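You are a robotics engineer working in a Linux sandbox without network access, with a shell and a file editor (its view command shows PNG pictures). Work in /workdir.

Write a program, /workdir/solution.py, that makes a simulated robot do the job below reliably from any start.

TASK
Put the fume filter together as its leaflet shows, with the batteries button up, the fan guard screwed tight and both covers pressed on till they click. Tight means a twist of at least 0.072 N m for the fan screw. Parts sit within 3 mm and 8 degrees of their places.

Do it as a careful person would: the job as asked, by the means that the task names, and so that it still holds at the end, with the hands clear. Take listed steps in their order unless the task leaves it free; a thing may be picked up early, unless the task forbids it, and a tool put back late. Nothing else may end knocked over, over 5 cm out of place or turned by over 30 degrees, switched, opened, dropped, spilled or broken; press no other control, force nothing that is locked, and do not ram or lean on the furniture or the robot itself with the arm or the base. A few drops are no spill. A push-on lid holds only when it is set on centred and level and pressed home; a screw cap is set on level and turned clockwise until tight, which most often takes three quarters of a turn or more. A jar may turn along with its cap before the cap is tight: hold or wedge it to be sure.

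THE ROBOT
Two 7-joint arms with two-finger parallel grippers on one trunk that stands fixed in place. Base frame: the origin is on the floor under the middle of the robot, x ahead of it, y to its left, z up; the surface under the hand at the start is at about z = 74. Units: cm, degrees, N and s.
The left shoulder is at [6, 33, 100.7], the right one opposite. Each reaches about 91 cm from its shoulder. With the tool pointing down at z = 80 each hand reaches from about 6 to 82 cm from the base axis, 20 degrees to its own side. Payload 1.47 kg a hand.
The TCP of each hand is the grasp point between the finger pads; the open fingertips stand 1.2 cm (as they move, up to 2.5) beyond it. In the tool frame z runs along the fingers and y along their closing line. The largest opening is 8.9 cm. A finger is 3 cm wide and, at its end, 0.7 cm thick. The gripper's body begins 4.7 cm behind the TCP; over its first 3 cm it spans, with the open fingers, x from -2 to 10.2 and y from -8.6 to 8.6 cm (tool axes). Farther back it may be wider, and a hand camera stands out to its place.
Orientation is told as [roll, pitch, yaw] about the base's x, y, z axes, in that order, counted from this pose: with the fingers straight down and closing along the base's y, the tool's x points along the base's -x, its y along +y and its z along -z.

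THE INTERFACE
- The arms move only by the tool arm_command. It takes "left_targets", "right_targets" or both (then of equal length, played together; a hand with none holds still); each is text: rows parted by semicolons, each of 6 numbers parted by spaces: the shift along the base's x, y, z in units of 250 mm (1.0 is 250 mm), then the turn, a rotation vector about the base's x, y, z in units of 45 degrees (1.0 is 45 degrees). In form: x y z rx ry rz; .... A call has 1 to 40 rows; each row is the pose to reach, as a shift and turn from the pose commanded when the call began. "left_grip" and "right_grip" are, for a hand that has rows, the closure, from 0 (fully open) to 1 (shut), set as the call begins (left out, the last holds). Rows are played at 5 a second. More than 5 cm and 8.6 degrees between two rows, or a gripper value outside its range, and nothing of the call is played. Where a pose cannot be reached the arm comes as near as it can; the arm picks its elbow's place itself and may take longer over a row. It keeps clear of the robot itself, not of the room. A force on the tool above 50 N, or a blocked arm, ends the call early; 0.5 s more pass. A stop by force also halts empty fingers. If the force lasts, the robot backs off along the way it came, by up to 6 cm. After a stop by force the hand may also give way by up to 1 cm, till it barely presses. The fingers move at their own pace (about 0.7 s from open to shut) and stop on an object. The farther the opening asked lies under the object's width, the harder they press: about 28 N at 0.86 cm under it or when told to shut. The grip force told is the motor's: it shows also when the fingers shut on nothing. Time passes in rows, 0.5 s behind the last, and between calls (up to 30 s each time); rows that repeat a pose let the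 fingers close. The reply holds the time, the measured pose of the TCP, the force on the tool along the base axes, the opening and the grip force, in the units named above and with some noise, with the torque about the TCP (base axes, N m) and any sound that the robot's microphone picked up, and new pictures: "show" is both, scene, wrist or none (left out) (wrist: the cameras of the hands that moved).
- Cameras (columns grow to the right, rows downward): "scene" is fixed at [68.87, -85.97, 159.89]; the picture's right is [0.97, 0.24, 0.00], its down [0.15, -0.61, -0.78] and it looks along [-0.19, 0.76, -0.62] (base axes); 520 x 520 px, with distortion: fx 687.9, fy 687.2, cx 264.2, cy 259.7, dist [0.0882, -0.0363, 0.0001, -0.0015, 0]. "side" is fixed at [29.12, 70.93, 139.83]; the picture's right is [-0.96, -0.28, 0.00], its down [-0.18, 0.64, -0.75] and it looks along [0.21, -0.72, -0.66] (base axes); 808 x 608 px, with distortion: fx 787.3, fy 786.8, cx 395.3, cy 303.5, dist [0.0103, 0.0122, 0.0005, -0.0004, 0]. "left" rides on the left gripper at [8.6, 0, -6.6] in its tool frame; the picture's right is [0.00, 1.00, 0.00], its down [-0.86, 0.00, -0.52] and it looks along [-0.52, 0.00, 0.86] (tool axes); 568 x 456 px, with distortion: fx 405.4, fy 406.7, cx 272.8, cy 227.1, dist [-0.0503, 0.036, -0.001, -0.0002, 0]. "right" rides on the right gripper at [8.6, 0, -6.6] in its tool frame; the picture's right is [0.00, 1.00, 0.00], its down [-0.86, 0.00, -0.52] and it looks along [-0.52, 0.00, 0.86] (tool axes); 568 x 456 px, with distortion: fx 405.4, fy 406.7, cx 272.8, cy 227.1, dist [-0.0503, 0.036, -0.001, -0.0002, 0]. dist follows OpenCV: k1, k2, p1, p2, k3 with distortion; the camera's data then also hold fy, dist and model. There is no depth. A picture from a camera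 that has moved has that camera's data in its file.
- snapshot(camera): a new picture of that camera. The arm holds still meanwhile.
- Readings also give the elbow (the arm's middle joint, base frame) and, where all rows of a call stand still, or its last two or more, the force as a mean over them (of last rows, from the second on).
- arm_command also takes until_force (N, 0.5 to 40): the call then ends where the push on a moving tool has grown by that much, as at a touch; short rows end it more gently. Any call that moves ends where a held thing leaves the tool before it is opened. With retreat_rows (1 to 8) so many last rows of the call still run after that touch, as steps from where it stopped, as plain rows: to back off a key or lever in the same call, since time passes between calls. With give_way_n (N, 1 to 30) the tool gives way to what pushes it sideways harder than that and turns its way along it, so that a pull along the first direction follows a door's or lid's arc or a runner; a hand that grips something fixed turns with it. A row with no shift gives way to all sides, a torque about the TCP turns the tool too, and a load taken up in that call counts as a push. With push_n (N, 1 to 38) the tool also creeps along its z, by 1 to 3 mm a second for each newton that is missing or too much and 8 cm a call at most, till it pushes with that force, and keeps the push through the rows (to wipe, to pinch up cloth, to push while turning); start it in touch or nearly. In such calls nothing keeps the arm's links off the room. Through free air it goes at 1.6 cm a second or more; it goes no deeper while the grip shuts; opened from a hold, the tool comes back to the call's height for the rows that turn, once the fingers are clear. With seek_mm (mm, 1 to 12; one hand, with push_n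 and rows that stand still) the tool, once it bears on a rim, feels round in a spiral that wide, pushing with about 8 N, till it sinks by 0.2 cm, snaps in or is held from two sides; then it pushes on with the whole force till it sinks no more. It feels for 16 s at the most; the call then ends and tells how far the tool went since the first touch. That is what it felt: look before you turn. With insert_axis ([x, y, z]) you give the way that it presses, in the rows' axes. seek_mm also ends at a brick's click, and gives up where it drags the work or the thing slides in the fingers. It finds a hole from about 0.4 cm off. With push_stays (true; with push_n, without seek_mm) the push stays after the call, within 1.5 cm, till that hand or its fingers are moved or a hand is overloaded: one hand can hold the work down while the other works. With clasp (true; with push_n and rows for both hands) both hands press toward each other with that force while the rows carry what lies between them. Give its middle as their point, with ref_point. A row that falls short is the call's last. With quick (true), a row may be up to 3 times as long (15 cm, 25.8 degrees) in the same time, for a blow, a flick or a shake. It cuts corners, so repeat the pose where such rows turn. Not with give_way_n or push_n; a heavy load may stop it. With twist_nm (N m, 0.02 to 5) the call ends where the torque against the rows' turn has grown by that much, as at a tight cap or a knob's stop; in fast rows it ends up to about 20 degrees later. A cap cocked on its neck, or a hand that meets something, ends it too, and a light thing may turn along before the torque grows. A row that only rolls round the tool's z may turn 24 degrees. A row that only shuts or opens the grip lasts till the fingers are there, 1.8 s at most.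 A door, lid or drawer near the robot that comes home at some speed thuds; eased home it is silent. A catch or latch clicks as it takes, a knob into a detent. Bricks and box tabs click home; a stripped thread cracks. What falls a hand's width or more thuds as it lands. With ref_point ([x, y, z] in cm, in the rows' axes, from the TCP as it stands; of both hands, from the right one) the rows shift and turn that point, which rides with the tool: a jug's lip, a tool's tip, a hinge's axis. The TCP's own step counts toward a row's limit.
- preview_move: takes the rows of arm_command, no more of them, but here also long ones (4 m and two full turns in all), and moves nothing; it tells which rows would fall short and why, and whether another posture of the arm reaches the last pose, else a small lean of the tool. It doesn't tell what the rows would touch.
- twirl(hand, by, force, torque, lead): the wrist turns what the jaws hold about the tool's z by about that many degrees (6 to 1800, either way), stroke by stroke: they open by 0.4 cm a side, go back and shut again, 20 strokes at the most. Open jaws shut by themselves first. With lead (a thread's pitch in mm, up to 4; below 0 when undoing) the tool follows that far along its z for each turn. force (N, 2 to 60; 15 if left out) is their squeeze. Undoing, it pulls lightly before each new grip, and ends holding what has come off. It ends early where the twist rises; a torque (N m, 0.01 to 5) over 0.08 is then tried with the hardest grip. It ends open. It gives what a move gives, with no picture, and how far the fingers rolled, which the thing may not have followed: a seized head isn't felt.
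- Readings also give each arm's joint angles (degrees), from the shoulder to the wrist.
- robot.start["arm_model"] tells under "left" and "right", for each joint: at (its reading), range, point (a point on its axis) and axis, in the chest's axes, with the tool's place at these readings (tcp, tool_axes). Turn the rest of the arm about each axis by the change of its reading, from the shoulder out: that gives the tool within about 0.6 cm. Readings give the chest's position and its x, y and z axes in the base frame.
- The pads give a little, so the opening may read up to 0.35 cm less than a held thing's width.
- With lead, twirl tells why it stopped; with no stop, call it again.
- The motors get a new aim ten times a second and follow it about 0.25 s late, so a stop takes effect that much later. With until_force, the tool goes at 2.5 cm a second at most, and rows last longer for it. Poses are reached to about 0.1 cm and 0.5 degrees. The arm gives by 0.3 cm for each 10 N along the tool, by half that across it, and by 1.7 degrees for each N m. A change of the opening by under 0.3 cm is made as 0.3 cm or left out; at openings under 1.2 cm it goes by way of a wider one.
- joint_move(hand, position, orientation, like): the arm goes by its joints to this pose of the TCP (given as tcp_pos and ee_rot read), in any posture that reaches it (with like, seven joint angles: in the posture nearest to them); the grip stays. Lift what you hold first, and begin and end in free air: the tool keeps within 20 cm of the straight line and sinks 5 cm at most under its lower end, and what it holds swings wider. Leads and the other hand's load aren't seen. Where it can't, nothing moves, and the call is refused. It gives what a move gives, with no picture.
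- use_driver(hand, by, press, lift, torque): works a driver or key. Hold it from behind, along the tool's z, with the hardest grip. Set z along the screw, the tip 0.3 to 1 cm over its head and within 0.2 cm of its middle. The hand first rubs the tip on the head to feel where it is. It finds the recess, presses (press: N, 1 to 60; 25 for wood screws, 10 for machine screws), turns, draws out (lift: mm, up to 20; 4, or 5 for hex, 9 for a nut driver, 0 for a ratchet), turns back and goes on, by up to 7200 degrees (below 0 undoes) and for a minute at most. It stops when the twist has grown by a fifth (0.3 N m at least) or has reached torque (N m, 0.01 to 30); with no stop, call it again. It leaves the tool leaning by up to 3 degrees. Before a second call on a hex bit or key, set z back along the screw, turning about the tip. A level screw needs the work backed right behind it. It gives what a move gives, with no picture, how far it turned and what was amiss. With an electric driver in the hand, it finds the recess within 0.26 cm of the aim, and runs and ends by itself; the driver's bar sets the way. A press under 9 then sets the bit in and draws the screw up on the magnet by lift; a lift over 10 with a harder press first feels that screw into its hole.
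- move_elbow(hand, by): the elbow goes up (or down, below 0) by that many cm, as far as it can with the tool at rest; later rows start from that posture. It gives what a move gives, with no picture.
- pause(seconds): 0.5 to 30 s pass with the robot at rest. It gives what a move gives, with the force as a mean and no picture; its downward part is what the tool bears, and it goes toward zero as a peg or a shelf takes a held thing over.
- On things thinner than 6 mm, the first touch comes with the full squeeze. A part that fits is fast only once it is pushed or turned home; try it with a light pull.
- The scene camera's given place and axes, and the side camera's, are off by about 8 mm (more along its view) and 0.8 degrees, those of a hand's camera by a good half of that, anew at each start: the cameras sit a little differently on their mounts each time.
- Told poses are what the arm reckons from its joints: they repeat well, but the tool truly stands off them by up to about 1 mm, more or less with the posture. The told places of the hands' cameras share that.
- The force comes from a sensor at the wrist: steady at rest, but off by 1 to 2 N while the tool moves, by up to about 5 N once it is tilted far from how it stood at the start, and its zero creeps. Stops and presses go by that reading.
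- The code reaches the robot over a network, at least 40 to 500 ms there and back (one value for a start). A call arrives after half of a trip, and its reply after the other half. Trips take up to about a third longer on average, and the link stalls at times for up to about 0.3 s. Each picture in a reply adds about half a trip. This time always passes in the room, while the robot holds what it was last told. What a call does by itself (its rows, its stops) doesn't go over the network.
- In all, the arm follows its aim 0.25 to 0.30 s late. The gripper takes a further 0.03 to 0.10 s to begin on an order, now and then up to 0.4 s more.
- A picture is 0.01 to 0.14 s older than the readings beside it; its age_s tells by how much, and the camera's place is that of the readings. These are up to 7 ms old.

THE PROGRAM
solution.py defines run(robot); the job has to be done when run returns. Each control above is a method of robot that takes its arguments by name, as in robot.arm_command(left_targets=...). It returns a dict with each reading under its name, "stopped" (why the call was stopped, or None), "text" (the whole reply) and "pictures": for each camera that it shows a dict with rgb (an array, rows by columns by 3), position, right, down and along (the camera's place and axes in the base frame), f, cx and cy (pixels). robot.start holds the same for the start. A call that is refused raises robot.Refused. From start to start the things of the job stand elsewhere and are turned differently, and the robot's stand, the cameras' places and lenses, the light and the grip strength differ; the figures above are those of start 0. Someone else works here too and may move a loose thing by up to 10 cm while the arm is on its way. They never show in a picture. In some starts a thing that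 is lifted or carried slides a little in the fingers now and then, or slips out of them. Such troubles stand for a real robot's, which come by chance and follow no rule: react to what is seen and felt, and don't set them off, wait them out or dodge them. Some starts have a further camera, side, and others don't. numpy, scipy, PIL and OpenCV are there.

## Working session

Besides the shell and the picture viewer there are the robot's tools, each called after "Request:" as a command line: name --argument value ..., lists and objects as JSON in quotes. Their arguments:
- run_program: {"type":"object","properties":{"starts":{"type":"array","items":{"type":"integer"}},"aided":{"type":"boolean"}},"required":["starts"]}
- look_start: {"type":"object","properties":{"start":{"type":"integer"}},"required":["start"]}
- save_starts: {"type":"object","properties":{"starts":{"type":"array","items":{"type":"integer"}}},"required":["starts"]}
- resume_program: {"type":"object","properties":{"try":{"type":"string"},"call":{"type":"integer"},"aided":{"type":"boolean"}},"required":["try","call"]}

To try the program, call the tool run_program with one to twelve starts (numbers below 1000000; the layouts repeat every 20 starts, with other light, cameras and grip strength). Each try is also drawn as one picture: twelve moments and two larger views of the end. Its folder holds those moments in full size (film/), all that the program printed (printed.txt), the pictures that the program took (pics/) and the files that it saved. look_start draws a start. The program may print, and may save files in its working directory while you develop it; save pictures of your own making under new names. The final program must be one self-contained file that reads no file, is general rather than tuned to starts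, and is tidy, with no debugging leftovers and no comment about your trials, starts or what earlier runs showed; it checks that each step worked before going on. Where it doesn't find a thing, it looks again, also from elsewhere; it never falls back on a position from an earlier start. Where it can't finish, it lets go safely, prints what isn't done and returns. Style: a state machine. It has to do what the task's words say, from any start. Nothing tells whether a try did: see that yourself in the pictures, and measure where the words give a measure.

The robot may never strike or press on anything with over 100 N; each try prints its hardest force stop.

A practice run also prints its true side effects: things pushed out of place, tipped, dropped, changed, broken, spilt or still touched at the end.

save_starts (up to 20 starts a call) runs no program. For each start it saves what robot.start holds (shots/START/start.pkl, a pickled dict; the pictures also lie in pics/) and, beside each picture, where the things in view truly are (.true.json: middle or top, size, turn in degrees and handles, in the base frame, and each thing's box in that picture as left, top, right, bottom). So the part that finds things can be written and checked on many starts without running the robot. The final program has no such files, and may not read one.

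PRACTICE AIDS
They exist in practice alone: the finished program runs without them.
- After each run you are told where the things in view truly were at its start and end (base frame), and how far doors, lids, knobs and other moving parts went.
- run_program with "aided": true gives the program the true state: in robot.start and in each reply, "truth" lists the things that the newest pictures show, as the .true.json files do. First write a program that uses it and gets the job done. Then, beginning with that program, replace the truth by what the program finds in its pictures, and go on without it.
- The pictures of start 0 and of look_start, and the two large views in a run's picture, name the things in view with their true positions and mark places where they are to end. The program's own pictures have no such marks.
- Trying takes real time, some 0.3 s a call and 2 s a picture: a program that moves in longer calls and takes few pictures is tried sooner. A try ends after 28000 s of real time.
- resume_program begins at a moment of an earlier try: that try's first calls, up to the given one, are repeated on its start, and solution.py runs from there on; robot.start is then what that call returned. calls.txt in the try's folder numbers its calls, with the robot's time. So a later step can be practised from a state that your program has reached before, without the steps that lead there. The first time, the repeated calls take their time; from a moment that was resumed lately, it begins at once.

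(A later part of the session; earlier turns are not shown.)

```bash
cd /workdir; tail -n +331 src/i_job.py; cat tmp/dev.py
```

```text
        located, self.located = self.located, None
        if not self.sight(1.0) and self.part is not located:  # something may hide it from here
            raise Trouble("the part is not where it was")
        if planner.room_to_take(transfer.hand, transfer.take, transfer.grip.width, transfer.opening) < 0.08:
            self.setbacks += 0.5
            return State.PLAN
        if arm.feel(raised(transfer.take, 0.5), 4, 1.0):
            raise Trouble("the fingers met something")
        self.sight(0.4)
        if self.part.kind is SCREW and transfer.grip.tilt > 1:  # so low that the fingertips touch what it lies on
            arm.steer(raised(transfer.take, 0.3), 2)
            if arm.feel(raised(arm.aim, -0.6), 2, 0.15):
                transfer.pose = raised(transfer.pose, arm.tool[2, 3] - transfer.take[2, 3])
        else:
            arm.steer(transfer.take, 1, until_force=4)
        note("at take", six(inverse(transfer.take) @ arm.tool))  #DEV
        rig.grasp(transfer)
        self.world.mishaps.clear()
        arm.glide(raised(arm.aim, 4.0 if self.part.kind is DRIVER else 3.0), 1.5)
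        return self.then

    def set_down(self):
        """Stands the held part on a free place."""
        rig = self.rig
        goal = self.world.housing @ self.transfer.goal
        rig.come_down(rig.carrying(goal, 1.5))
        self.arm.glide(rig.carrying(goal, 0.9), 0.5, until_force=3)
        if rig.lower(goal, 2, beyond=0.9) > 0.8:
            self.world.obstacles += rig.part.kind.boxes.at(goal).grown(1.0)
            raise Trouble("something is in the way")
        rig.release()
        self.setbacks += 0.5
        rig.rise()
        return State.PLAN if self.inspect(self.part) else State.LOCATE

    def aim_point(self, view):
        """The pose at which the held part is to be let go, as a view from over the seat shows it."""
        world, step, load = self.world, self.step, self.rig.load.at(view.tool).grown(0.1)
        if step.holder:
            moved = world.holder_shift(step, [view], self.part, load) if view.tool[2, 2] < -0.98 else None
            return (np.eye(4) if moved is None else moved) @ world.housing @ self.transfer.goal
        world.follow([view], self.part, load)
        goal = world.housing @ self.transfer.goal
        if step.kind is SCREW:
            hole = world.screw_hole(goal, [view], load)
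            if hole is None:
                raise Trouble("the guard is not seen in its seat")
            goal = placed_at(goal, hole - (step.entry + SCREW_TIP) * Z)
        return goal

    def fit(self):
        """Brings the held part over its seat, aims by sight, lowers it by feel and lets go."""
        rig, arm, step = self.rig, self.arm, self.step
        rim = step.entry - step.fall
        for _ in range(3):
            view = rig.come_down(rig.carrying(self.world.housing @ self.transfer.goal, rim + 1.0))
            if not rig.hold_seen and step.kind is not DRIVER:  # the driver has no other place to go
                raise Trouble("the part is not seen in the fingers")
            goal = self.aim_point(view)
            if Space(self.world, arm.hand, self.part).room(rig.carrying(goal, step.slack), arm.width) < 0:
                raise Trouble("the part has slid too far in the fingers")
            arm.steer(rig.carrying(goal, rim + 0.25), until_force=4)
            note("aimed", six(shift(*-goal[:3, 3]) @ rig.held @ inverse(goal) @ shift(*goal[:3, 3])))  #DEV
            arm.sounds = ""
            if (self.peck if step.kind in THIN else self.insert)(goal, rim):
                return self.let_go(goal)
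            arm.glide(raised(arm.aim, goal[2, 3] + rim + 1.0 - rig.held[2, 3]), 1.0)
        raise Trouble("the part does not go in")

    def insert(self, goal, rim):
        """Lowers the held part into its seat, feeling round where it is caught. Returns whether it is in."""
        rig, arm, slack = self.rig, self.arm, self.step.slack
        if rig.lower(goal, 3, rim) < slack:
            return True
        arm.look()  #DEV
        sunk = arm.play([arm.aim], push_n=8, seek_mm=2.5)
        note("sought", six(shift(*-goal[:3, 3]) @ rig.held @ inverse(goal) @ shift(*goal[:3, 3])), arm.reading["text"].split("chest axes")[1][70:])  #DEV
        snapped = sunk and self.part.kind in COVERS and rig.held[2, 3] < goal[2, 3] + 0.6
        return snapped or rig.lower(goal, 3, rim) < slack

    def peck(self, goal, rim):
        """Lowers a thin part at one spot after another, till it finds its hole: dragged about, it would
        turn in the fingers. Returns whether it is in."""
        rig, arm = self.rig, self.arm
        ahead = frame(Z, arm.tool[:3, 1])[:3, :2]
        for spot in PECKS:
            if spot.any():
                arm.look()  #DEV
                arm.glide(raised(arm.aim, goal[2, 3] + rim + 0.4 - rig.held[2, 3]), 0.5)
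                arm.steer(rig.carrying(shift(*ahead @ spot) @ goal, rim + 0.2), 2)
                note("peck", six(shift(*-goal[:3, 3]) @ rig.held @ inverse(goal) @ shift(*goal[:3, 3])))  #DEV
            if rig.lower(goal, 2, rim, -0.1) < self.step.slack:
                return True
        return False

    def let_go(self, goal):
        """Lets go of the part in its seat: a thin one once it bears on something, a cover after a push."""
        rig, arm, kind = self.rig, self.arm, self.part.kind
        if kind in THIN:
            rig.lower(goal, 1.5)
        clicked = kind in COVERS and arm.press((12, 22))
        rig.release()
        if kind is SCREW and not self.detour:
            self.run_down(goal)
        arm.glide(raised(arm.aim, 5), 2.0)
        return self.step_done() if clicked else State.PRESS if kind in COVERS else State.CHECK

    def run_down(self, screw):
        """Turns a screw that stands on its thread with the fingers, till it is snug."""
        arm = self.arm
        head = np.r_[screw[:2, 3], self.part.pose[2, 3] + HEAD]
        start = frame(-Z, arm.tool[:3, 1], head + (fingertip(0.9) - 0.1) * Z)
        arm.steer(start, 2)
        tell(self.robot, arm, "before")  #DEV
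        arm.call("twirl", hand=arm.hand, by=1800, lead=PITCH, torque=SNUG)
        arm.commanded = arm.told
        tell(self.robot, arm, "twirl")  #DEV

    def press(self):
        """Presses a part that has not gone home yet, with the shut fingers on its middle."""
        rig, arm, step = self.rig, self.arm, self.step
        top = place(self.world.housing @ step.seat, step.kind.size[2] / 2 * Z)
        pose = placed_at(facing(arm.hand, 90), top + fingertip(0) * Z)
        step.presses += 1
        rig.rise()
        arm.set_opening(0)
        rig.travel(raised(pose, 4))
        arm.sounds = ""
        arm.feel(raised(pose, -0.5), 3)
        home = arm.press((20, 30, 38) if step.kind in COVERS else (8,)) or arm.tool[2, 3] - pose[2, 3] < 0.1
        arm.glide(raised(pose, 6), 2.0)
        arm.set_opening(OPEN)
        if not home:
            raise Trouble("the part does not go home")
        return self.step_done() if step.kind in COVERS else State.CHECK

    def check(self):
        """Sees whether the part that was let go is in its seat."""
        if not self.is_seated(self.step, self.part, [self.arm.look()]):
            raise Trouble("the part is not seen in its seat")
        return self.step_done()

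    def step_done(self):
        if self.detour:
            self.setbacks += 0.5
        elif self.part.kind is DRIVER and self.loose_screws:
            self.setbacks += 1
            for step in self.loose_screws:
                if not self.is_seated(step, step.part, self.rig.views_of(step.part.pose[:3, 3])):
                    self.take_back(step)
        else:
            self.part.pose = self.world.housing @ self.step.seat
            self.part.fitted, self.step.part = True, self.part
            self.setbacks, self.survey_due = self.redone, self.redone + 3
        self.part = self.transfer = None
        return State.PLAN

    # ----- screws

    def drive(self):
        """Tightens the screws with the driver in the hand; it then goes back into its stand."""
        for step in self.loose_screws:
            for _ in range(4):
                if step.tight or not self.aim_driver(step.part.pose):
                    break
                step.tight = self.turn_screw()
        return State.FIT

    def aim_driver(self, screw):
        """Sets the driver's tip over the head of the screw at a pose. Returns whether that could be done."""
        rig, arm, world, planner = self.rig, self.arm, self.world, self.planner(self.part)
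        head = place(screw, -SCREW_TIP * Z)
        hover = planner.pointing(arm.hand, head + 2.1 * Z, rig.hold)
        if hover is None:
            return False
        view = rig.come_down(hover)
        if not rig.hold_seen or angle_between(rig.hold[:3, 2], -Z) > 4.5:
            return False
        load = rig.load.at(view.tool).grown(0.1)
        world.follow([view], self.part, load)
        hole = world.screw_hole(screw, [view], load)
        if hole is None:
            return False
        pose = planner.pointing(arm.hand, np.r_[hole[:2], head[2] + 0.7], rig.hold)
        note("driver hold", six(rig.hold @ turn(X, 180)))  #DEV
        if pose is None or abs(rig.hold[0, 3]) > MOST_OFF_AXIS:
            return False
        arm.steer(pose, until_force=4)
        return True

    def turn_screw(self):
        """Drives the screw under the driver's tip. Returns whether it ends all the way down and tight."""
        rig, arm = self.rig, self.arm
        start = arm.aim
        stopped = arm.call("use_driver", hand=arm.hand, by=3600, press=10, lift=4, torque=TIGHTENING)
        arm.commanded = arm.told
        note(arm.reading["text"].split("chest axes")[1][70:], "tip", place(inverse(self.world.housing) @ rig.held, DRIVER_TIP * Z))  #DEV
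        down = abs(place(rig.held, DRIVER_TIP * Z)[2] - self.world.level(TIGHT_TIP)) < 0.3
        arm.glide(raised(arm.aim, start[2, 3] + 2.5 - arm.aim[2, 3]), 1.0)
        arm.swing(raised(start, 2.5))
        return down and "twist has grown" in (stopped or "")

    # ----- setbacks and the end

    def recover(self):
        """Sets a held part down for a new grip, where that can be done; else looks for the part again."""
        rig = self.rig
        if not self.calibrated:
            return State.CALIBRATE
        self.world.in_doubt |= self.step is not None and self.step.kind is GUARD
        if rig.part and not self.arm.gripped:
            rig.lose()
        rig.rise()
        if not rig.part:
            self.arm.set_opening(OPEN)
            return State.LOCATE if self.part else State.PLAN
        self.transfer.take, self.transfer.pose = self.arm.tool, rig.held
        planner, step = self.planner(rig.part), self.next_step(rig.part)
        if step in RACK_STEPS and self.then is State.FIT and not self.detour:  # it goes back where it stood
            self.detour, self.transfer.goal = step, placed_at(self.transfer.goal, step.seat[:3, 3] + step.fall * Z)
            return State.FIT
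        placings = () if rig.part.kind is DRIVER else planner.placings(step)
        transfer = next(filter(None, (planner.putting(self.transfer, goals) for goals in placings)), None)
        if transfer:
            self.transfer, self.then, self.detour = transfer, State.SET_DOWN, None
        return self.then

    def finish(self):
        """Lets go of what is still held, where it bears on something, and takes the hand aside."""
        rig = self.rig
        if rig.part and self.arm.gripped:
            self.arm.feel(raised(self.arm.aim, self.world.level(TABLE_TOP) - rig.held[2, 3]), 3, 1.0)
            rig.release()
        rig.part = None
        if self.calibrated:
            rig.rise()
            rig.travel(parked(self.arm.hand))
        return State.END


def run(robot):
    Job(robot).run()


import pickle, os, time, io
np.set_printoptions(precision=2, suppress=True, linewidth=200)
LOG = None
T0 = time.time()
CALLS = [0]
def note(*words):
    global LOG
    if LOG is None: LOG = open('log.txt', 'a')
    print(*words, file=LOG, flush=True)
def six(pose):
    return np.r_[pose[:3, 3], rotation_vector(pose)].round(2)
class Spy:
    def __init__(self, robot): self.robot, self.start, self.Refused = robot, robot.start, robot.Refused
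    def __getattr__(self, control):
        def call(**arguments):
            try: r = getattr(self.robot, control)(**arguments)
            except self.Refused as e:
                CALLS[0] += 1; note(f'  #{CALLS[0]} REFUSED {control}', str(e)[:200]); raise
            CALLS[0] += 1
            if control == 'snapshot':
                if r.get('truth'):
                    with open('truth.pkl', 'ab') as f: pickle.dump((CALLS[0], r['truth']), f)
                note(f'  #{CALLS[0]} look {arguments["camera"]}'); return r
            hand = arguments.get('hand') or ('left' if 'left_targets' in arguments else 'right')
            opts = {k.replace(hand + '_', ''): (round(float(v), 3) if isinstance(v, float) else v) for k, v in arguments.items() if not k.endswith('targets') and k not in ('position', 'orientation', 'like', 'hand')}
            rows = arguments.get(hand + '_targets', '').count(';') + 1
            extra = {k: v for k, v in r.items() if not k.startswith(('left_', 'right_', 'chest', 'stopped', 'right ', 'left ')) and k not in ('time', 'text', 'pictures', 'truth') and v}
            g = lambda n: r[hand + '_' + n]
            note(f"  #{CALLS[0]} t={r['time']:.1f} {hand[0]} {control[:9]} n={rows} {opts} p={g('tcp_pos')} r={g('ee_rot')} f={g('force')} w={g('grip_width')} j={np.round(g('joint angles')).astype(int).tolist()}", (r['stopped'] or '').split(';')[0][10:], extra or '')
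            return r
        return call
_look = Arm.look
def look(self):
    view = _look(self); view.name = CALLS[0]; return view
Arm.look = look
SHOWN = []
def show(view, edges, pose, label):
    m = find_marks(view, edges, pose, 2, view.fingers())
    with open('shown.pkl', 'ab') as f:
        pickle.dump((view.name, label, view.project(place(pose, m.points)).astype(np.float32), view.project(pose[:3, 3]), view.width, pose), f)
class Saver(pickle.Pickler):
    def persistent_id(self, o):
        if isinstance(o, Spy): return 'robot'
        if isinstance(o, Kind): return 'K' + o.name
        if any(o is r for r in RACK_STEPS): return 'R%d' % RACK_STEPS.index(o)
        if isinstance(o, State): return 'S' + o.name
        if isinstance(o, type) and o.__name__ in globals() and o.__module__ == Job.__module__: return 'C' + o.__name__
class Loader(pickle.Unpickler):
    robot = None
    def persistent_load(self, p):
        if p == 'robot': return self.robot
        return {'R': lambda n: RACK_STEPS[int(n)], 'K': lambda n: [k for k in KINDS if k.name == n][0], 'S': lambda n: State[n], 'C': lambda n: globals()[n]}[p[0]](p[1:])
def checkpoint(job):
    note(f'== {job.state.name} @{CALLS[0]} {job.step.kind.name if job.step else ""} setbacks={job.setbacks} cpu={time.process_time():.0f} wall={time.time()-T0:.0f}')
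    for arm in job.rig.arms.values(): arm.reading = {k: v for k, v in arm.reading.items() if k not in ('pictures', 'truth')}
    with open('states.pkl', 'ab') as f:
        b = io.BytesIO(); Saver(b).dump(job); pickle.dump((CALLS[0], job.state.name, b.getvalue()), f)
def load_job(folder, call, robot=None, name=None):
    with open(f'/workdir/runs/{folder}/states.pkl', 'rb') as f:
        while True:
            n, state, blob = pickle.load(f)
            if n == call and name in (None, state): break
    loader = Loader(io.BytesIO(blob)); loader.robot = robot
    return loader.load()
RESUME = None
def run(robot):
    robot = Spy(robot)
    if RESUME:
        job = load_job(*RESUME[:2], robot); CALLS[0] = RESUME[1]
        job.rig.arm.reading = robot.start
    else:
        job = Job(robot)
    try: job.run()
    except Exception:
        import traceback; note(traceback.format_exc()); raise
    note('END', f'cpu={time.process_time():.0f}')
MOST_SETBACKS = 5
Job.redone, Job.survey_due, World.obstacles, World.in_doubt, Step.presses = 0, 3, Boxes(), False, 0
Job.detour = None
def tell(robot, arm, label):
    text = arm.reading['text'].split('chest axes')[1][60:]
    r = robot.snapshot(camera=arm.hand)
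    out = [f"{t['name'][-5:]} {t['centre']} y{t['yaw']:.0f} t{t.get('tilt')}" for t in r.get('truth') or () if any(k in t['name'] for k in ('screw', 'housing')) and 'driver' not in t['name']]
    note(label, repr(text[:300]), '|', '; '.join(out))
def upgrade(job):
    for old, new in zip(job.steps, leaflet_steps()): old.slack, old.entry, old.seat, old.fall, old.holder = new.slack, new.entry, new.seat, new.fall, new.holder
    return job
_load_job = load_job
def load_job(*a, **k): return upgrade(_load_job(*a, **k))
```

```bash
cd /workdir; cat src/g_planning.py
```

```text
# --------------------------------------------------------------------------- planning

TRAVEL_HEIGHT = 6.7  # over the board: clear of any part that stands on it
CARRYING_STEP = 3.0  # from one row to the next


class Space:
    """The room that one hand has among the things."""

    def __init__(self, world, hand, without=None):
        self.world, self.hand = world, hand
        self.things = world.things(without) + world.obstacles
        if not any(part.kind is DRIVER for part in world.parts):
            self.things += DRIVER.boxes.at(world.housing @ STAND)
        self.solids = self.things + (BENCH_BOXES + UNSEEN_BOXES).at(world.housing) + TRUNK
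        self.bulky = self.things + OTHER_SHOULDER[hand].grown(3)

    def room(self, tool, width, load=Boxes(), enough=1.0):
        """The gap that hand, load and arm keep beyond their margins; -inf out of reach."""
        reached = posture(self.hand, tool)
        if reached is None:
            return -math.inf
        width = round(width, 1)
        room = (finger_boxes(width) + load).at(tool).gap(self.things, enough)
        if room > 0:
            room = min(room, hand_boxes(width).at(tool).gap(self.solids, enough + 0.4) - 0.4)
        if room > 0:
            room = min(room, arm_boxes(reached[1], tool).gap(self.bulky, enough + 1) - 1)
        return room

    def room_along(self, poses, width, load=Boxes()):
        room = 1.0
        for pose in poses:
            room = min(room, self.room(pose, width, load))
            if room <= 0:
                break
        return room

    def arc(self, start, end, count):
        """So many poses on the tool's way from start to end when the joints turn evenly."""
        first, last = (posture(self.hand, pose)[0] for pose in (start, end))
        return [forward(self.hand, first + share * (last - first))[0] for share in np.arange(1, count + 1) / count]

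    def between(self, start, end):
        """Poses on the straight way from start to end, turning as the joints would;
        None where the arm cannot follow them."""
        if any(posture(self.hand, pose) is None for pose in (start, end)):
            return None
        count = math.ceil(max(distance(start, end) / CARRYING_STEP, 1e-6))
        while True:
            poses = [placed_at(turned, shifted[:3, 3]) for turned, shifted
                     in zip(self.arc(start, end, count)[:-1], straight(start, end, count))] + [end]
            swing = max(swivel(a, b) for a, b in zip([start] + poses, poses))
            if swing < 8:
                break
            count = math.ceil(count * swing / 7.5)
        postures = [posture(self.hand, pose) for pose in [start] + poses]
        if any(reached is None for reached in postures):
            return None
        return poses if np.abs(np.diff([angles for angles, _ in postures], axis=0)).max() < 30 else None

    def swings(self, start, leg, width):
        """As few poses of a leg as will do when the joints swing from each to the next."""
        arc, half = self.arc(start, leg[-1], len(leg)), len(leg) // 2
        if not half or (min(pose[2, 3] for pose in arc) > min(start[2, 3], leg[-1][2, 3]) - 0.8
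                        and max(map(distance, arc, leg)) < 14
                        and self.room_along(arc, width) > 0.7 * self.room_along(leg, width)):
            return leg[-1:]
        return self.swings(start, leg[:half], width) + self.swings(leg[half - 1], leg[half:], width)

    def route(self, start, end, width, load=Boxes()):
        """Legs of poses that lead from start to end over the things, or None."""
        if posture(self.hand, end) is None:
            return None
        wanted = 0.7 * max(0.01, min(self.room(pose, width, load) for pose in (start, end)))
        shoulder = np.array([6.0, 33 * SIDE[self.hand], 0.0])
        low = [(finger_boxes(round(width, 1)) + load).at(pose).corners()[..., 2].min()
               for pose in (start, end)]
        for rise, back in sorted(itertools.product((0, 3, 6, 10, 15), (0, 4, 9, 16)), key=sum):
            level = self.world.level(BOARD_TOP + TRAVEL_HEIGHT + rise)
            stops = [raised(pose, max(0.0, level - under)) for pose, under in zip((start, end), low)]
            stops = [shift(*back * unit((shoulder - pose[:3, 3]) * (1, 0.5, 0))) @ pose for pose in stops]
            legs = [self.between(a, b) for a, b in zip([start] + stops, stops + [end])
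                    if not np.allclose(a, b, atol=1e-3)]
            if None not in legs and all(self.room_along(leg, width, load) >= wanted for leg in legs):
                return legs
        return None


def straight(start, end, count):
    """So many poses on the shortest way from start to end, the last at end."""
    spin, way = rotation_vector(end @ inverse(start)), end[:3, 3] - start[:3, 3]
    return [placed_at(nudge(np.r_[0, 0, 0, spin * share]) @ start, start[:3, 3] + way * share)
            for share in np.arange(1, count + 1) / count]


def squared(kind, hold):
    """How a part at this pose in the tool ends up once the pads have centred and aligned it."""
    own = np.abs(hold[1, :3]).argmax()
    across = kind.is_round and abs(hold[1, 2]) < 0.75
    old = hold[:3, 2 if kind.is_round else own]
    new = old * (1, 0, 1) if across else Y * np.sign(old[1])
    point = place(hold, HEAD * Z * (kind is SCREW and across))
    return shift(*point * (1, 0, 1)) @ turn(np.cross(old, new) + 1e-12, angle_between(old, new)) @ shift(*-point) @ hold


@dataclass
class Transfer:
    """How one hand takes a part and puts it somewhere."""
    hand: str
    part: Part
    grip: Grip
    pose: np.ndarray  # the part's pose, or a turn of it that looks the same
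    take: np.ndarray  # the tool's pose when the fingers shut
    opening: float
    cost: float
    goal: np.ndarray = None  # where the part is to be let go, in the housing's frame

    @property
    def hold(self):
        return squared(self.part.kind, inverse(self.take) @ self.pose)


class Planner:
    """Finds grips and places for one part."""

    def __init__(self, world, part, tools):
        self.world, self.part, self.kind, self.tools = world, part, part.kind, tools
        self.spaces = {hand: Space(world, hand, part) for hand in HANDS}

    def deepest(self, pose, grip, floor=None):
        """How deep the fingers may go on the part at a pose before they meet the floor under it."""
        tool, width = pose @ grip.tool(0), round(grip.width, 1)
        if tool[2, 2] > -0.3:
            return -math.inf
        tips = (finger_boxes(width) + finger_boxes(min(OPEN, width + 1))).at(tool).corners()[::2].reshape(-1, 3)
        gap = (tips[:, 2] - (floor or self.world.floor(tips, self.part))).min()
        return min(grip.most, (gap - (0.0 if self.kind is SCREW else 0.17)) / -tool[2, 2])

    def hover(self, take, opening):
        """The tool's pose from which the part is looked at first."""
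        hover = take @ shift(z=-6.5)
        lowest = finger_boxes(round(opening, 1)).at(hover).corners()[..., 2].min()
        return raised(hover, max(0.0, self.world.level(BOARD_TOP + TRAVEL_HEIGHT) - lowest))

    def room_to_take(self, hand, take, width, opening):
        space = self.spaces[hand]
        return min(space.room_along([take] + straight(take, self.hover(take, opening), 3), opening),
                   space.room_along([take, raised(take, 3.0)], width))

    def effort(self, hand, pose):
        """A cost for poses far from where the hand is, near the end of its reach, or tried in vain."""
        angles = posture(hand, pose)[0]
        tight = np.clip(1 - np.minimum(angles - JOINT_RANGE[:, 0], JOINT_RANGE[:, 1] - angles) / 15, 0, 1)
        now = self.tools[hand]
        vain = sum(0.3 + (distance(pose, tried.take) < 1.5 and swivel(pose, tried.take) < 20)
                   for tried in self.world.mishaps if tried.hand == hand)
        return 0.6 * tight.sum() + min(distance(pose, now), 10) / 60 + min(swivel(pose, now), 90) / 300 + vain

    def taking(self, hand, pose, grip, most):
        """The best way to take the part at a pose with a grip, at most so deep; None if there is none."""
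        ways = []
        if self.kind.is_round and abs(pose[2, 2]) < 0.99:
            pose = frame(pose[:3, 2], np.cross(Z, pose[:3, 2]), pose[:3, 3])
        for variant in (pose @ spin for spin in self.kind.turns):
            roll = abs(variant[2] @ grip.pose[:, 1])
            if roll > (0.3 if self.kind.is_round else 0.45):
                continue
            depth = min(most, self.deepest(variant, grip))
            if depth < grip.least:
                continue
            take = variant @ grip.tool(depth)
            span = 2 * np.abs(place(inverse(take) @ variant, self.kind.hull)[:, 1]).max()
            for spare in (1.8, 0.9):
                opening = min(OPEN, max(grip.width, span) + spare)
                room = self.room_to_take(hand, take, grip.width, opening)
                if room > 0.2:
                    cost = grip.cost + 2.8 - room - spare + most - depth + 3 * roll + self.effort(hand, take)
                    ways.append(Transfer(hand, self.part, grip, variant, take, opening, cost))
                if room > 0.2 or room == -math.inf:
                    break
        return cheapest(ways)

    def putting(self, transfer, goals):
        """The transfer with the best of the goals, or None where the hand has no room at any."""
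        space, hold, width, ways = self.spaces[transfer.hand], transfer.hold, transfer.grip.width, []
        for goal in goals:
            put = goal @ inverse(hold)
            above = straight(put, raised(put, 3.5 + self.kind.size[2]), 3)
            room = min(space.room(put, width), space.room_along([put] + above, min(OPEN, width + 0.7)))
            if room > 0.08:
                ways.append(replace(transfer, goal=inverse(self.world.housing) @ goal,
                                    cost=transfer.cost + 1 - room + self.effort(transfer.hand, put) / 2))
        return cheapest(ways)

    def transfers(self, pose, goals, grips, floor):
        """Transfers from a pose to one of the goals, over a floor: the best for each grip and hand."""
        for grip in sorted(grips, key=lambda grip: grip.cost):
            most = self.deepest(goals[0], grip, self.world.level(floor))
            for hand in HANDS if most >= grip.least else ():
                transfer = self.taking(hand, pose, grip, most)
                transfer = transfer and self.putting(transfer, goals)
                if transfer:
                    yield transfer

    def fitting(self, step, pose=None):
        """The best transfer straight to a step's seat, or None."""
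        goal = self.world.housing @ raised(step.seat, step.fall)
        goals = [goal @ spin for spin in self.kind.turns if spin[2, 2] > 0]
        return cheapest(self.transfers(self.part.pose if pose is None else pose, goals,
                                       [grip for grip in self.kind.grips if grip.fits], step.floor))

    def pointing(self, hand, point, hold):
        """The tool's pose that has the driver's tip at a point: upright if the arm reaches that,
        else leaning a little; None if it does not reach there."""
        inward = np.cross(point - (6, 33 * SIDE[hand], 0), Z)
        for lean in range(9):
            attitude = turn(inward, lean) @ facing(hand, 90)
            pose = placed_at(attitude, point - attitude[:3, :3] @ place(hold, DRIVER_TIP * Z))
            if self.spaces[hand].room_along([pose, raised(pose, 2.5)], DRIVER.size[1]) > 0:
                return pose
        return None

    def driving(self, screws):
        """The best way to take the driver from behind, by a hand that reaches these screws; or None."""
        ways, points = [], [place(screw, (over - SCREW_TIP) * Z) for screw in screws for over in (0.7, 2.1)]
        for hand, grip in itertools.product(HANDS, (grip for grip in DRIVER.grips if grip.tilt < 1)):
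            transfer = self.part.pose[2, 2] > 0.98 and self.taking(hand, self.part.pose, grip, grip.most)
            poses = [self.pointing(hand, point, transfer.hold) for point in points] if transfer else [None]
            if all(pose is not None for pose in poses):
                lean = max(angle_between(pose[:3, 2], -Z) for pose in poses)
                back = frame(Z, (inverse(self.world.housing) @ transfer.pose)[:3, 1], STAND[:3, 3])
                ways.append(replace(transfer, cost=transfer.cost + lean, goal=back))
        return cheapest(ways)

    def spots(self, rest):
        """Free places on the board for the part in a rest, the roomiest near the housing first."""
        things, found, spots = self.spaces["right"].things, [], []
        probe = Boxes.rod(0.5, 0.2, 3.0)
        reach = np.linalg.norm(place(rest, self.kind.hull)[:, :2], axis=1).max()
        for x, y in itertools.product(range(-27, 28, 3), range(-18, 8, 3)):
            spot = self.world.housing @ shift(x, y, BOARD_TOP)
            room = probe.at(spot).gap(things, 9.0) - reach
            if room > 0.6:
                found.append((math.hypot(x, y + 12) / 6 - min(room, 4.5), spot))
        for _, spot in sorted(found, key=lambda entry: entry[0]):
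            if all(distance(spot, other) > 5 for other in spots):
                spots.append(spot)
        return spots[:8]

    def prospect(self, step, pose, handy):
        """What the next transfer would cost from a pose: to the seat from a handy rest, else upright."""
        if handy:
            transfer = self.fitting(step, pose)
        else:
            transfer = cheapest(self.taking(hand, pose, grip, grip.most) for hand in HANDS
                                for grip in self.kind.grips if abs(grip.tilt - 45) < 1)
        return transfer.cost if transfer else math.inf

    def placings(self, step):
        """Groups of poses in which the part would be good to be had: one group for each spot and rest."""
        for rest in (rest for rest in self.kind.rests if rest[2, 2] > -0.5):
            for spot in self.spots(rest):
                poses = [spot @ turn(Z, yaw) @ self.kind.resting(rest) for yaw in range(0, 360, 30)]
                period = 12 if rest[2, 2] < 0.99 else 1 if self.kind.is_round else 6
                costs = [self.prospect(step, pose, rest is self.kind.rests[0]) for pose in poses[:period]]
                good = [pose for pose, cost in zip(poses, itertools.cycle(costs)) if cost < min(costs) + 0.5]
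                if good:
                    yield good

    def staging(self, step):
        """A transfer to a free place from which the part is better to be had, or None."""
        grips = [grip for grip in self.kind.grips
                 if any(self.taking(hand, self.part.pose, grip, grip.most) for hand in HANDS)]
        for goals in self.placings(step) if grips else ():
            transfer = cheapest(itertools.islice(self.transfers(self.part.pose, goals, grips, BOARD_TOP), 6))
            if transfer:
                return transfer
        return None


def cheapest(transfers):
    return min(filter(None, transfers), key=lambda transfer: transfer.cost, default=None)
```

```bash
cd /workdir; cat src/h_arm.py
```

```text
# --------------------------------------------------------------------------- moving

class Arm:
    """One arm: keeps track of the commanded pose and moves by absolute poses."""

    def __init__(self, robot, hand):
        self.robot, self.hand, self.mount = robot, hand, Mount()
        self.reading = robot.start
        self.commanded = self.told
        self.gripped = None  # the opening at which the fingers stopped on a part
        self.sounds = ""

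    def read(self, name):
        return self.reading[f"{self.hand}_{name}"]

    @property
    def told(self):
        pose = shift(*self.read("tcp_pos"))
        pose[:3, :3] = Rotation.from_euler("xyz", self.read("ee_rot"), degrees=True).as_matrix()
        return pose @ DOWN

    @property
    def tool(self):
        return self.mount.base @ self.told @ self.mount.tool

    @property
    def aim(self):
        return self.mount.base @ self.commanded @ self.mount.tool

    @property
    def width(self):
        return self.read("grip_width")

    def as_told(self, pose):
        return inverse(self.mount.base) @ pose @ inverse(self.mount.tool)

    def call(self, control, **arguments):
        self.reading = getattr(self.robot, control)(**arguments)
        self.sounds += str(self.reading.get("heard") or "")
        if self.gripped and self.width < self.gripped - 0.3:
            self.gripped, self.commanded = None, self.told
            raise Trouble("the part has left the fingers")
        return self.reading["stopped"]

    def play(self, poses, opening=None, **options):
        """Plays poses as rows. Returns why the call was stopped, or None."""
        poses = [self.as_told(pose) for pose in poses]
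        rows = [np.r_[(pose[:3, 3] - self.commanded[:3, 3]) / 25,
                      rotation_vector(pose @ inverse(self.commanded)) / 45] for pose in poses]
        options[f"{self.hand}_targets"] = ";".join(" ".join(f"{v:.6f}" for v in row) for row in rows)
        if opening is not None:
            options[f"{self.hand}_grip"] = float(np.clip(1 - opening / OPEN, 0, 1))
        stopped = self.call("arm_command", **options)
        strayed = stopped or distance(self.told, poses[-1]) > 1.5 or "push_n" in options
        self.commanded = self.told if strayed else poses[-1]
        return stopped

    def glide(self, target, step=3.0, rest=0, **options):
        """Goes straight to a pose, step cm a row, and stays there for rest rows."""
        count = math.ceil(max(distance(target, self.aim) / step, swivel(target, self.aim) / 7, 1e-6))
        return self.play(straight(self.aim, target, min(count, 40 - rest)) + [target] * rest, **options)

    def follow(self, legs):
        """Plays the legs of a route, coming to rest at each corner."""
        poses = [pose for leg in legs for pose in leg + leg[-1:]]
        for first in range(0, len(poses), 40):
            stopped = self.play(poses[first:first + 40])
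            if stopped:
                return stopped
        return None

    def steer(self, target, steps=3, **options):
        """Goes to a pose in a few calls, each making up for what the one before fell short."""
        for pose in straight(self.tool, target, steps):
            stopped = self.glide(pose @ inverse(self.tool) @ self.aim, 0.5, **options)
            if stopped:
                return stopped
        return None

    def feel(self, target, force, step=0.5):
        """Goes to a pose, or as far as a touch: a stop past which a further go does not get."""
        for go in range(4):
            before = self.tool
            if not self.glide(target, step, until_force=force):
                return False
            if go and distance(before, self.tool) < 0.1:
                break
        return True

    def press(self, pushes):
        """Presses along the tool, ever harder, till something is heard to snap. Returns whether it was."""
        for push in pushes:
            if "snap" not in self.sounds:
                self.play([self.aim] * 8, push_n=push)
        return "snap" in self.sounds

    def set_opening(self, opening):
        self.gripped = None
        self.play([self.aim], opening)

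    def swing(self, target):
        """Goes by the joints to a pose in free air. Unlike rows, this ends in the posture that was planned."""
        told = self.as_told(target)
        angles = Rotation.from_matrix((told @ inverse(DOWN))[:3, :3]).as_euler("xyz", degrees=True)
        stopped = self.call("joint_move", hand=self.hand, position=told[:3, 3].tolist(),
                            orientation=angles.tolist(), like=posture(self.hand, target)[0].tolist())
        self.commanded = self.told if stopped else told
        return stopped

    def look(self):
        return View(self.robot.snapshot(camera=self.hand)["pictures"][self.hand], self.width, self.mount)


GLANCES = ((0, 0), (90, 0), (90, 50), (180, 10), (45, 15), (135, 15), (90, 31), (0, 15), (45, -10))


def parked(hand):
    return placed_at(facing(hand, 60), (28, SIDE[hand] * 50, 105))


class Rig:
    """The two arms at the bench: one works while the other waits aside."""

    def __init__(self, robot, world):
        self.world = world
        self.arms = {hand: Arm(robot, hand) for hand in HANDS}
        self.arm = self.arms["right"]
        self.part = self.hold = None  # the part in the fingers, and its pose in the tool
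        self.hold_seen = False        # whether the last look bore that pose out

    @property
    def load(self):
        return self.part.kind.boxes.at(self.hold) if self.part else Boxes()

    @property
    def held(self):
        return self.arm.tool @ self.hold

    def use(self, hand):
        if hand != self.arm.hand:
            self.travel(parked(self.arm.hand))
            self.arm = self.arms[hand]

    def rise(self):
        """Goes straight up until the fingers and their load are over the parts."""
        lowest = (finger_boxes(round(self.arm.width, 1)) + self.load).at(self.arm.tool).corners()[..., 2].min()
        way = self.world.level(BOARD_TOP + TRAVEL_HEIGHT) - lowest
        if way > 0.1:
            self.arm.glide(raised(self.arm.aim, way), 2.0)

    def travel(self, goal):
        """Goes to a pose over the things: with a load on a straight way, else by the joints."""
        arm, space = self.arm, Space(self.world, self.arm.hand, self.part)
        legs = space.route(arm.aim, goal, arm.width, self.load)
        if legs is None and not self.part:
            self.rise()
            arm.swing(parked(arm.hand))
            legs = space.route(arm.aim, goal, arm.width)
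        if legs is None:
            raise NoWay("the arm finds no way")
        stopped = arm.follow(legs) if self.part else any(self.sweep(leg, space) for leg in legs)
        if stopped or distance(arm.tool, goal) > 0.8 or swivel(arm.tool, goal) > 3:
            raise Trouble("the arm was stopped on its way")

    def sweep(self, leg, space):
        """Goes along a leg by the joints; where that is refused, by rows. Returns whether it was stopped."""
        arm = self.arm
        try:
            return any(arm.swing(pose) for pose in space.swings(arm.aim, leg, arm.width))
        except arm.robot.Refused:
            nearest = np.argmin([distance(pose, arm.aim) + swivel(pose, arm.aim) for pose in leg])
            return arm.glide(leg[nearest]) or arm.follow([leg[nearest:]])

    def outlook(self, hand, yaw, pitch, point, away):
        """A free pose from which the hand's camera sees a point from about so far; or None."""
        space = Space(self.world, hand)
        for more in range(0, 10, 2):
            pose = aimed_at(facing(hand, yaw, pitch), point, away + more)
            lowest = (finger_boxes(OPEN) + hand_boxes(OPEN)).at(pose).corners()[..., 2].min()
            if lowest > self.world.level(BOARD_TOP + TRAVEL_HEIGHT) and space.room(pose, OPEN) > 0.6:
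                return pose
        return None

    def views_from(self, hand, poses):
        self.use(hand)
        views = []
        for pose in poses:
            with contextlib.suppress(NoWay):
                self.travel(pose)
                views.append(self.arm.look())
        return views

    def views_of(self, point, away=19):
        """Up to four views of a point from different sides, by the hand that is best placed for it."""
        poses = {hand: [self.outlook(hand, yaw, pitch, point, away) for yaw, pitch in GLANCES] for hand in HANDS}
        hand = max(HANDS, key=lambda hand: 2 * sum(pose is not None for pose in poses[hand][:4])
                   + 1.5 * (hand == self.arm.hand) + SIDE[hand] * point[1] / 20)
        return self.views_from(hand, [pose for pose in poses[hand] if pose is not None][:4])

    def grasp(self, transfer):
        """Shuts the fingers on a part and checks that they hold it as planned."""
        arm, kind, width = self.arm, transfer.part.kind, transfer.grip.width
        hold = squared(kind, inverse(arm.tool) @ transfer.pose)
        arm.set_opening(0.0 if kind in (SCREW, DRIVER) else width - 0.9)
        least = width - 0.4 if kind is not SCREW else 0.8 if transfer.grip.fits else 0.35
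        if not least < arm.width < width + (0.4 if kind is not SCREW or transfer.grip.fits else 1.5):
            arm.set_opening(transfer.opening)
            raise Trouble("the fingers missed the part")
        if kind is DRIVER and (arm.width > 3.27) != (abs(hold[1, 1]) > 0.7):  # its sides look much alike
            hold, transfer.goal = hold @ turn(Z, 90), transfer.goal @ turn(Z, 90)
        arm.gripped, self.part, self.hold = arm.width, transfer.part, hold

    def driver_fit(self, views, guess):
        """The best fit of the held driver, which leans ever more between the pads as it works."""
        tool = views[-1].tool
        ray = frame(guess[:3, 3] - views[-1].eye, tool[:3, 1], tool[:3, 3])
        fits = [fit_pose(views, DRIVER.edges, ray @ shift(0.3 * k) @ turn(Y, lean) @ inverse(ray) @ guess,
                         (0.3, 0.03, 0.15, 0.2, 3, 6), NEAR, pivot=tool)
                for k in range(-6, 7) for lean in (0, -4, 4, -8, 8)]
        return max(fits, key=lambda fit: fit.share_within(1.3))

    def screw_fit(self, views, guess):
        """The best fit of the held screw, moved only in the ways that the camera can tell."""
        from_above = abs(self.hold[2, 2]) > 0.98
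        spreads = (0.15, 0.02, 0.02, 3, 2, 0.1) if from_above else (0.02, 0.02, 0.15, 3, 0.1, 0.1)
        return fit_pose(views, SCREW.edges, guess, spreads, NEAR[1:], pivot=guess @ shift(z=HEAD))

    def block_fit(self, views, guess):
        """The best fit of any other held part: as it was gripped, unless it has plainly slid between the pads."""
        tool, edges, views = views[-1].tool, self.part.kind.edges, [view.opened() for view in views]
        fit = fit_pose(views, edges, guess, (0.1, 0.03, 0.015, 0.2, 0.3, 0.2), HELD,
                       pivot=tool @ shift(z=fingertip(self.arm.width) - 0.8))
        if fit.share_within(2) > 0.87:
            return fit
        ray, found = frame(guess[:3, 3] - views[-1].eye, tool[:3, 1], guess[:3, 3]), [(fit.share_within(2) + 0.05, fit)]
        for across, along, spin in itertools.product(0.3 * np.arange(-3, 4), (0, -0.2, 0.35), (0, -5, 5, -10, 10)):
            start = ray @ shift(across, 0, along) @ turn(Y, spin) @ inverse(ray) @ guess
            fit = fit_pose(views, edges, start, (0.3, 0.03, 0.075, 0.2, 0.5, 0.2), HELD, pivot=ray)
            found.append((fit.share_within(2) - 0.1 * distance(fit.pose, guess) - 0.015 * abs(spin), fit))
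        note("slid?", round(found[0][0] - 0.05, 2), round(max(entry[0] for entry in found[1:]), 2))  #DEV
        return max(found, key=lambda entry: entry[0])[1]

    def check_hold(self, views):
        """Measures how the part sits in the fingers."""
        tool, kind = views[-1].tool, self.part.kind
        fit = {DRIVER: self.driver_fit, SCREW: self.screw_fit}.get(kind, self.block_fit)(views, tool @ self.hold)
        note("hold", kind.name, (inverse(tool) @ fit.pose)[:3, 3], six(inverse(tool) @ fit.pose @ inverse(self.hold))[3:], (inverse(tool) @ fit.pose - self.hold)[:3, 3], round(fit.share, 2), fit.count); show(views[-1], kind.edges, fit.pose, "hold")  #DEV
        self.hold_seen = fit.share > 0.3
        if self.hold_seen:
            self.hold = inverse(tool) @ fit.pose

    def come_down(self, tool):
        """Brings the held part down to a pose of the tool, and checks its hold in two views that show it
        before different grounds. Returns the view from that pose."""
        self.travel(raised(tool, 2.5))
        above = self.arm.look()
        self.arm.glide(tool, 1.0, until_force=5)
        view = self.arm.look()
        self.check_hold([above.as_from(view), view])
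        return view

    def carrying(self, pose, over=0.0):
        """The tool's pose that has the held part so far over a pose."""
        return raised(pose, over) @ inverse(self.hold)

    def lower(self, pose, force, rim=0.0, beyond=0.3):
        """Lowers the held part to a little beyond a pose, or till it bears on something; it creeps
        past a rim that lies so far over the pose. Returns how far over the pose it ends."""
        for over, step in ((max(rim - 0.3, -beyond), 0.06), (-beyond, 0.3)):
            way = pose[2, 3] + over - self.held[2, 3]
            if way < -0.1 and self.arm.feel(raised(self.arm.aim, way), force, step):
                break
        note("lowered", six(shift(*-pose[:3, 3]) @ self.held @ inverse(pose) @ shift(*pose[:3, 3])))  #DEV
        return self.held[2, 3] - pose[2, 3]

    def lose(self):
        """Takes note that the held part has fallen: it lies somewhere under the hand."""
        floor = self.world.floor(self.held[None, :3, 3], self.part)[0]
        self.part.pose = raised(self.held, floor + 1 - self.held[2, 3])
        self.part = self.hold = None

    def release(self):
        self.part.pose = self.held
        self.arm.set_opening(np.clip(self.arm.width + 0.8, 1.8, OPEN))
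        self.part = self.hold = None
```

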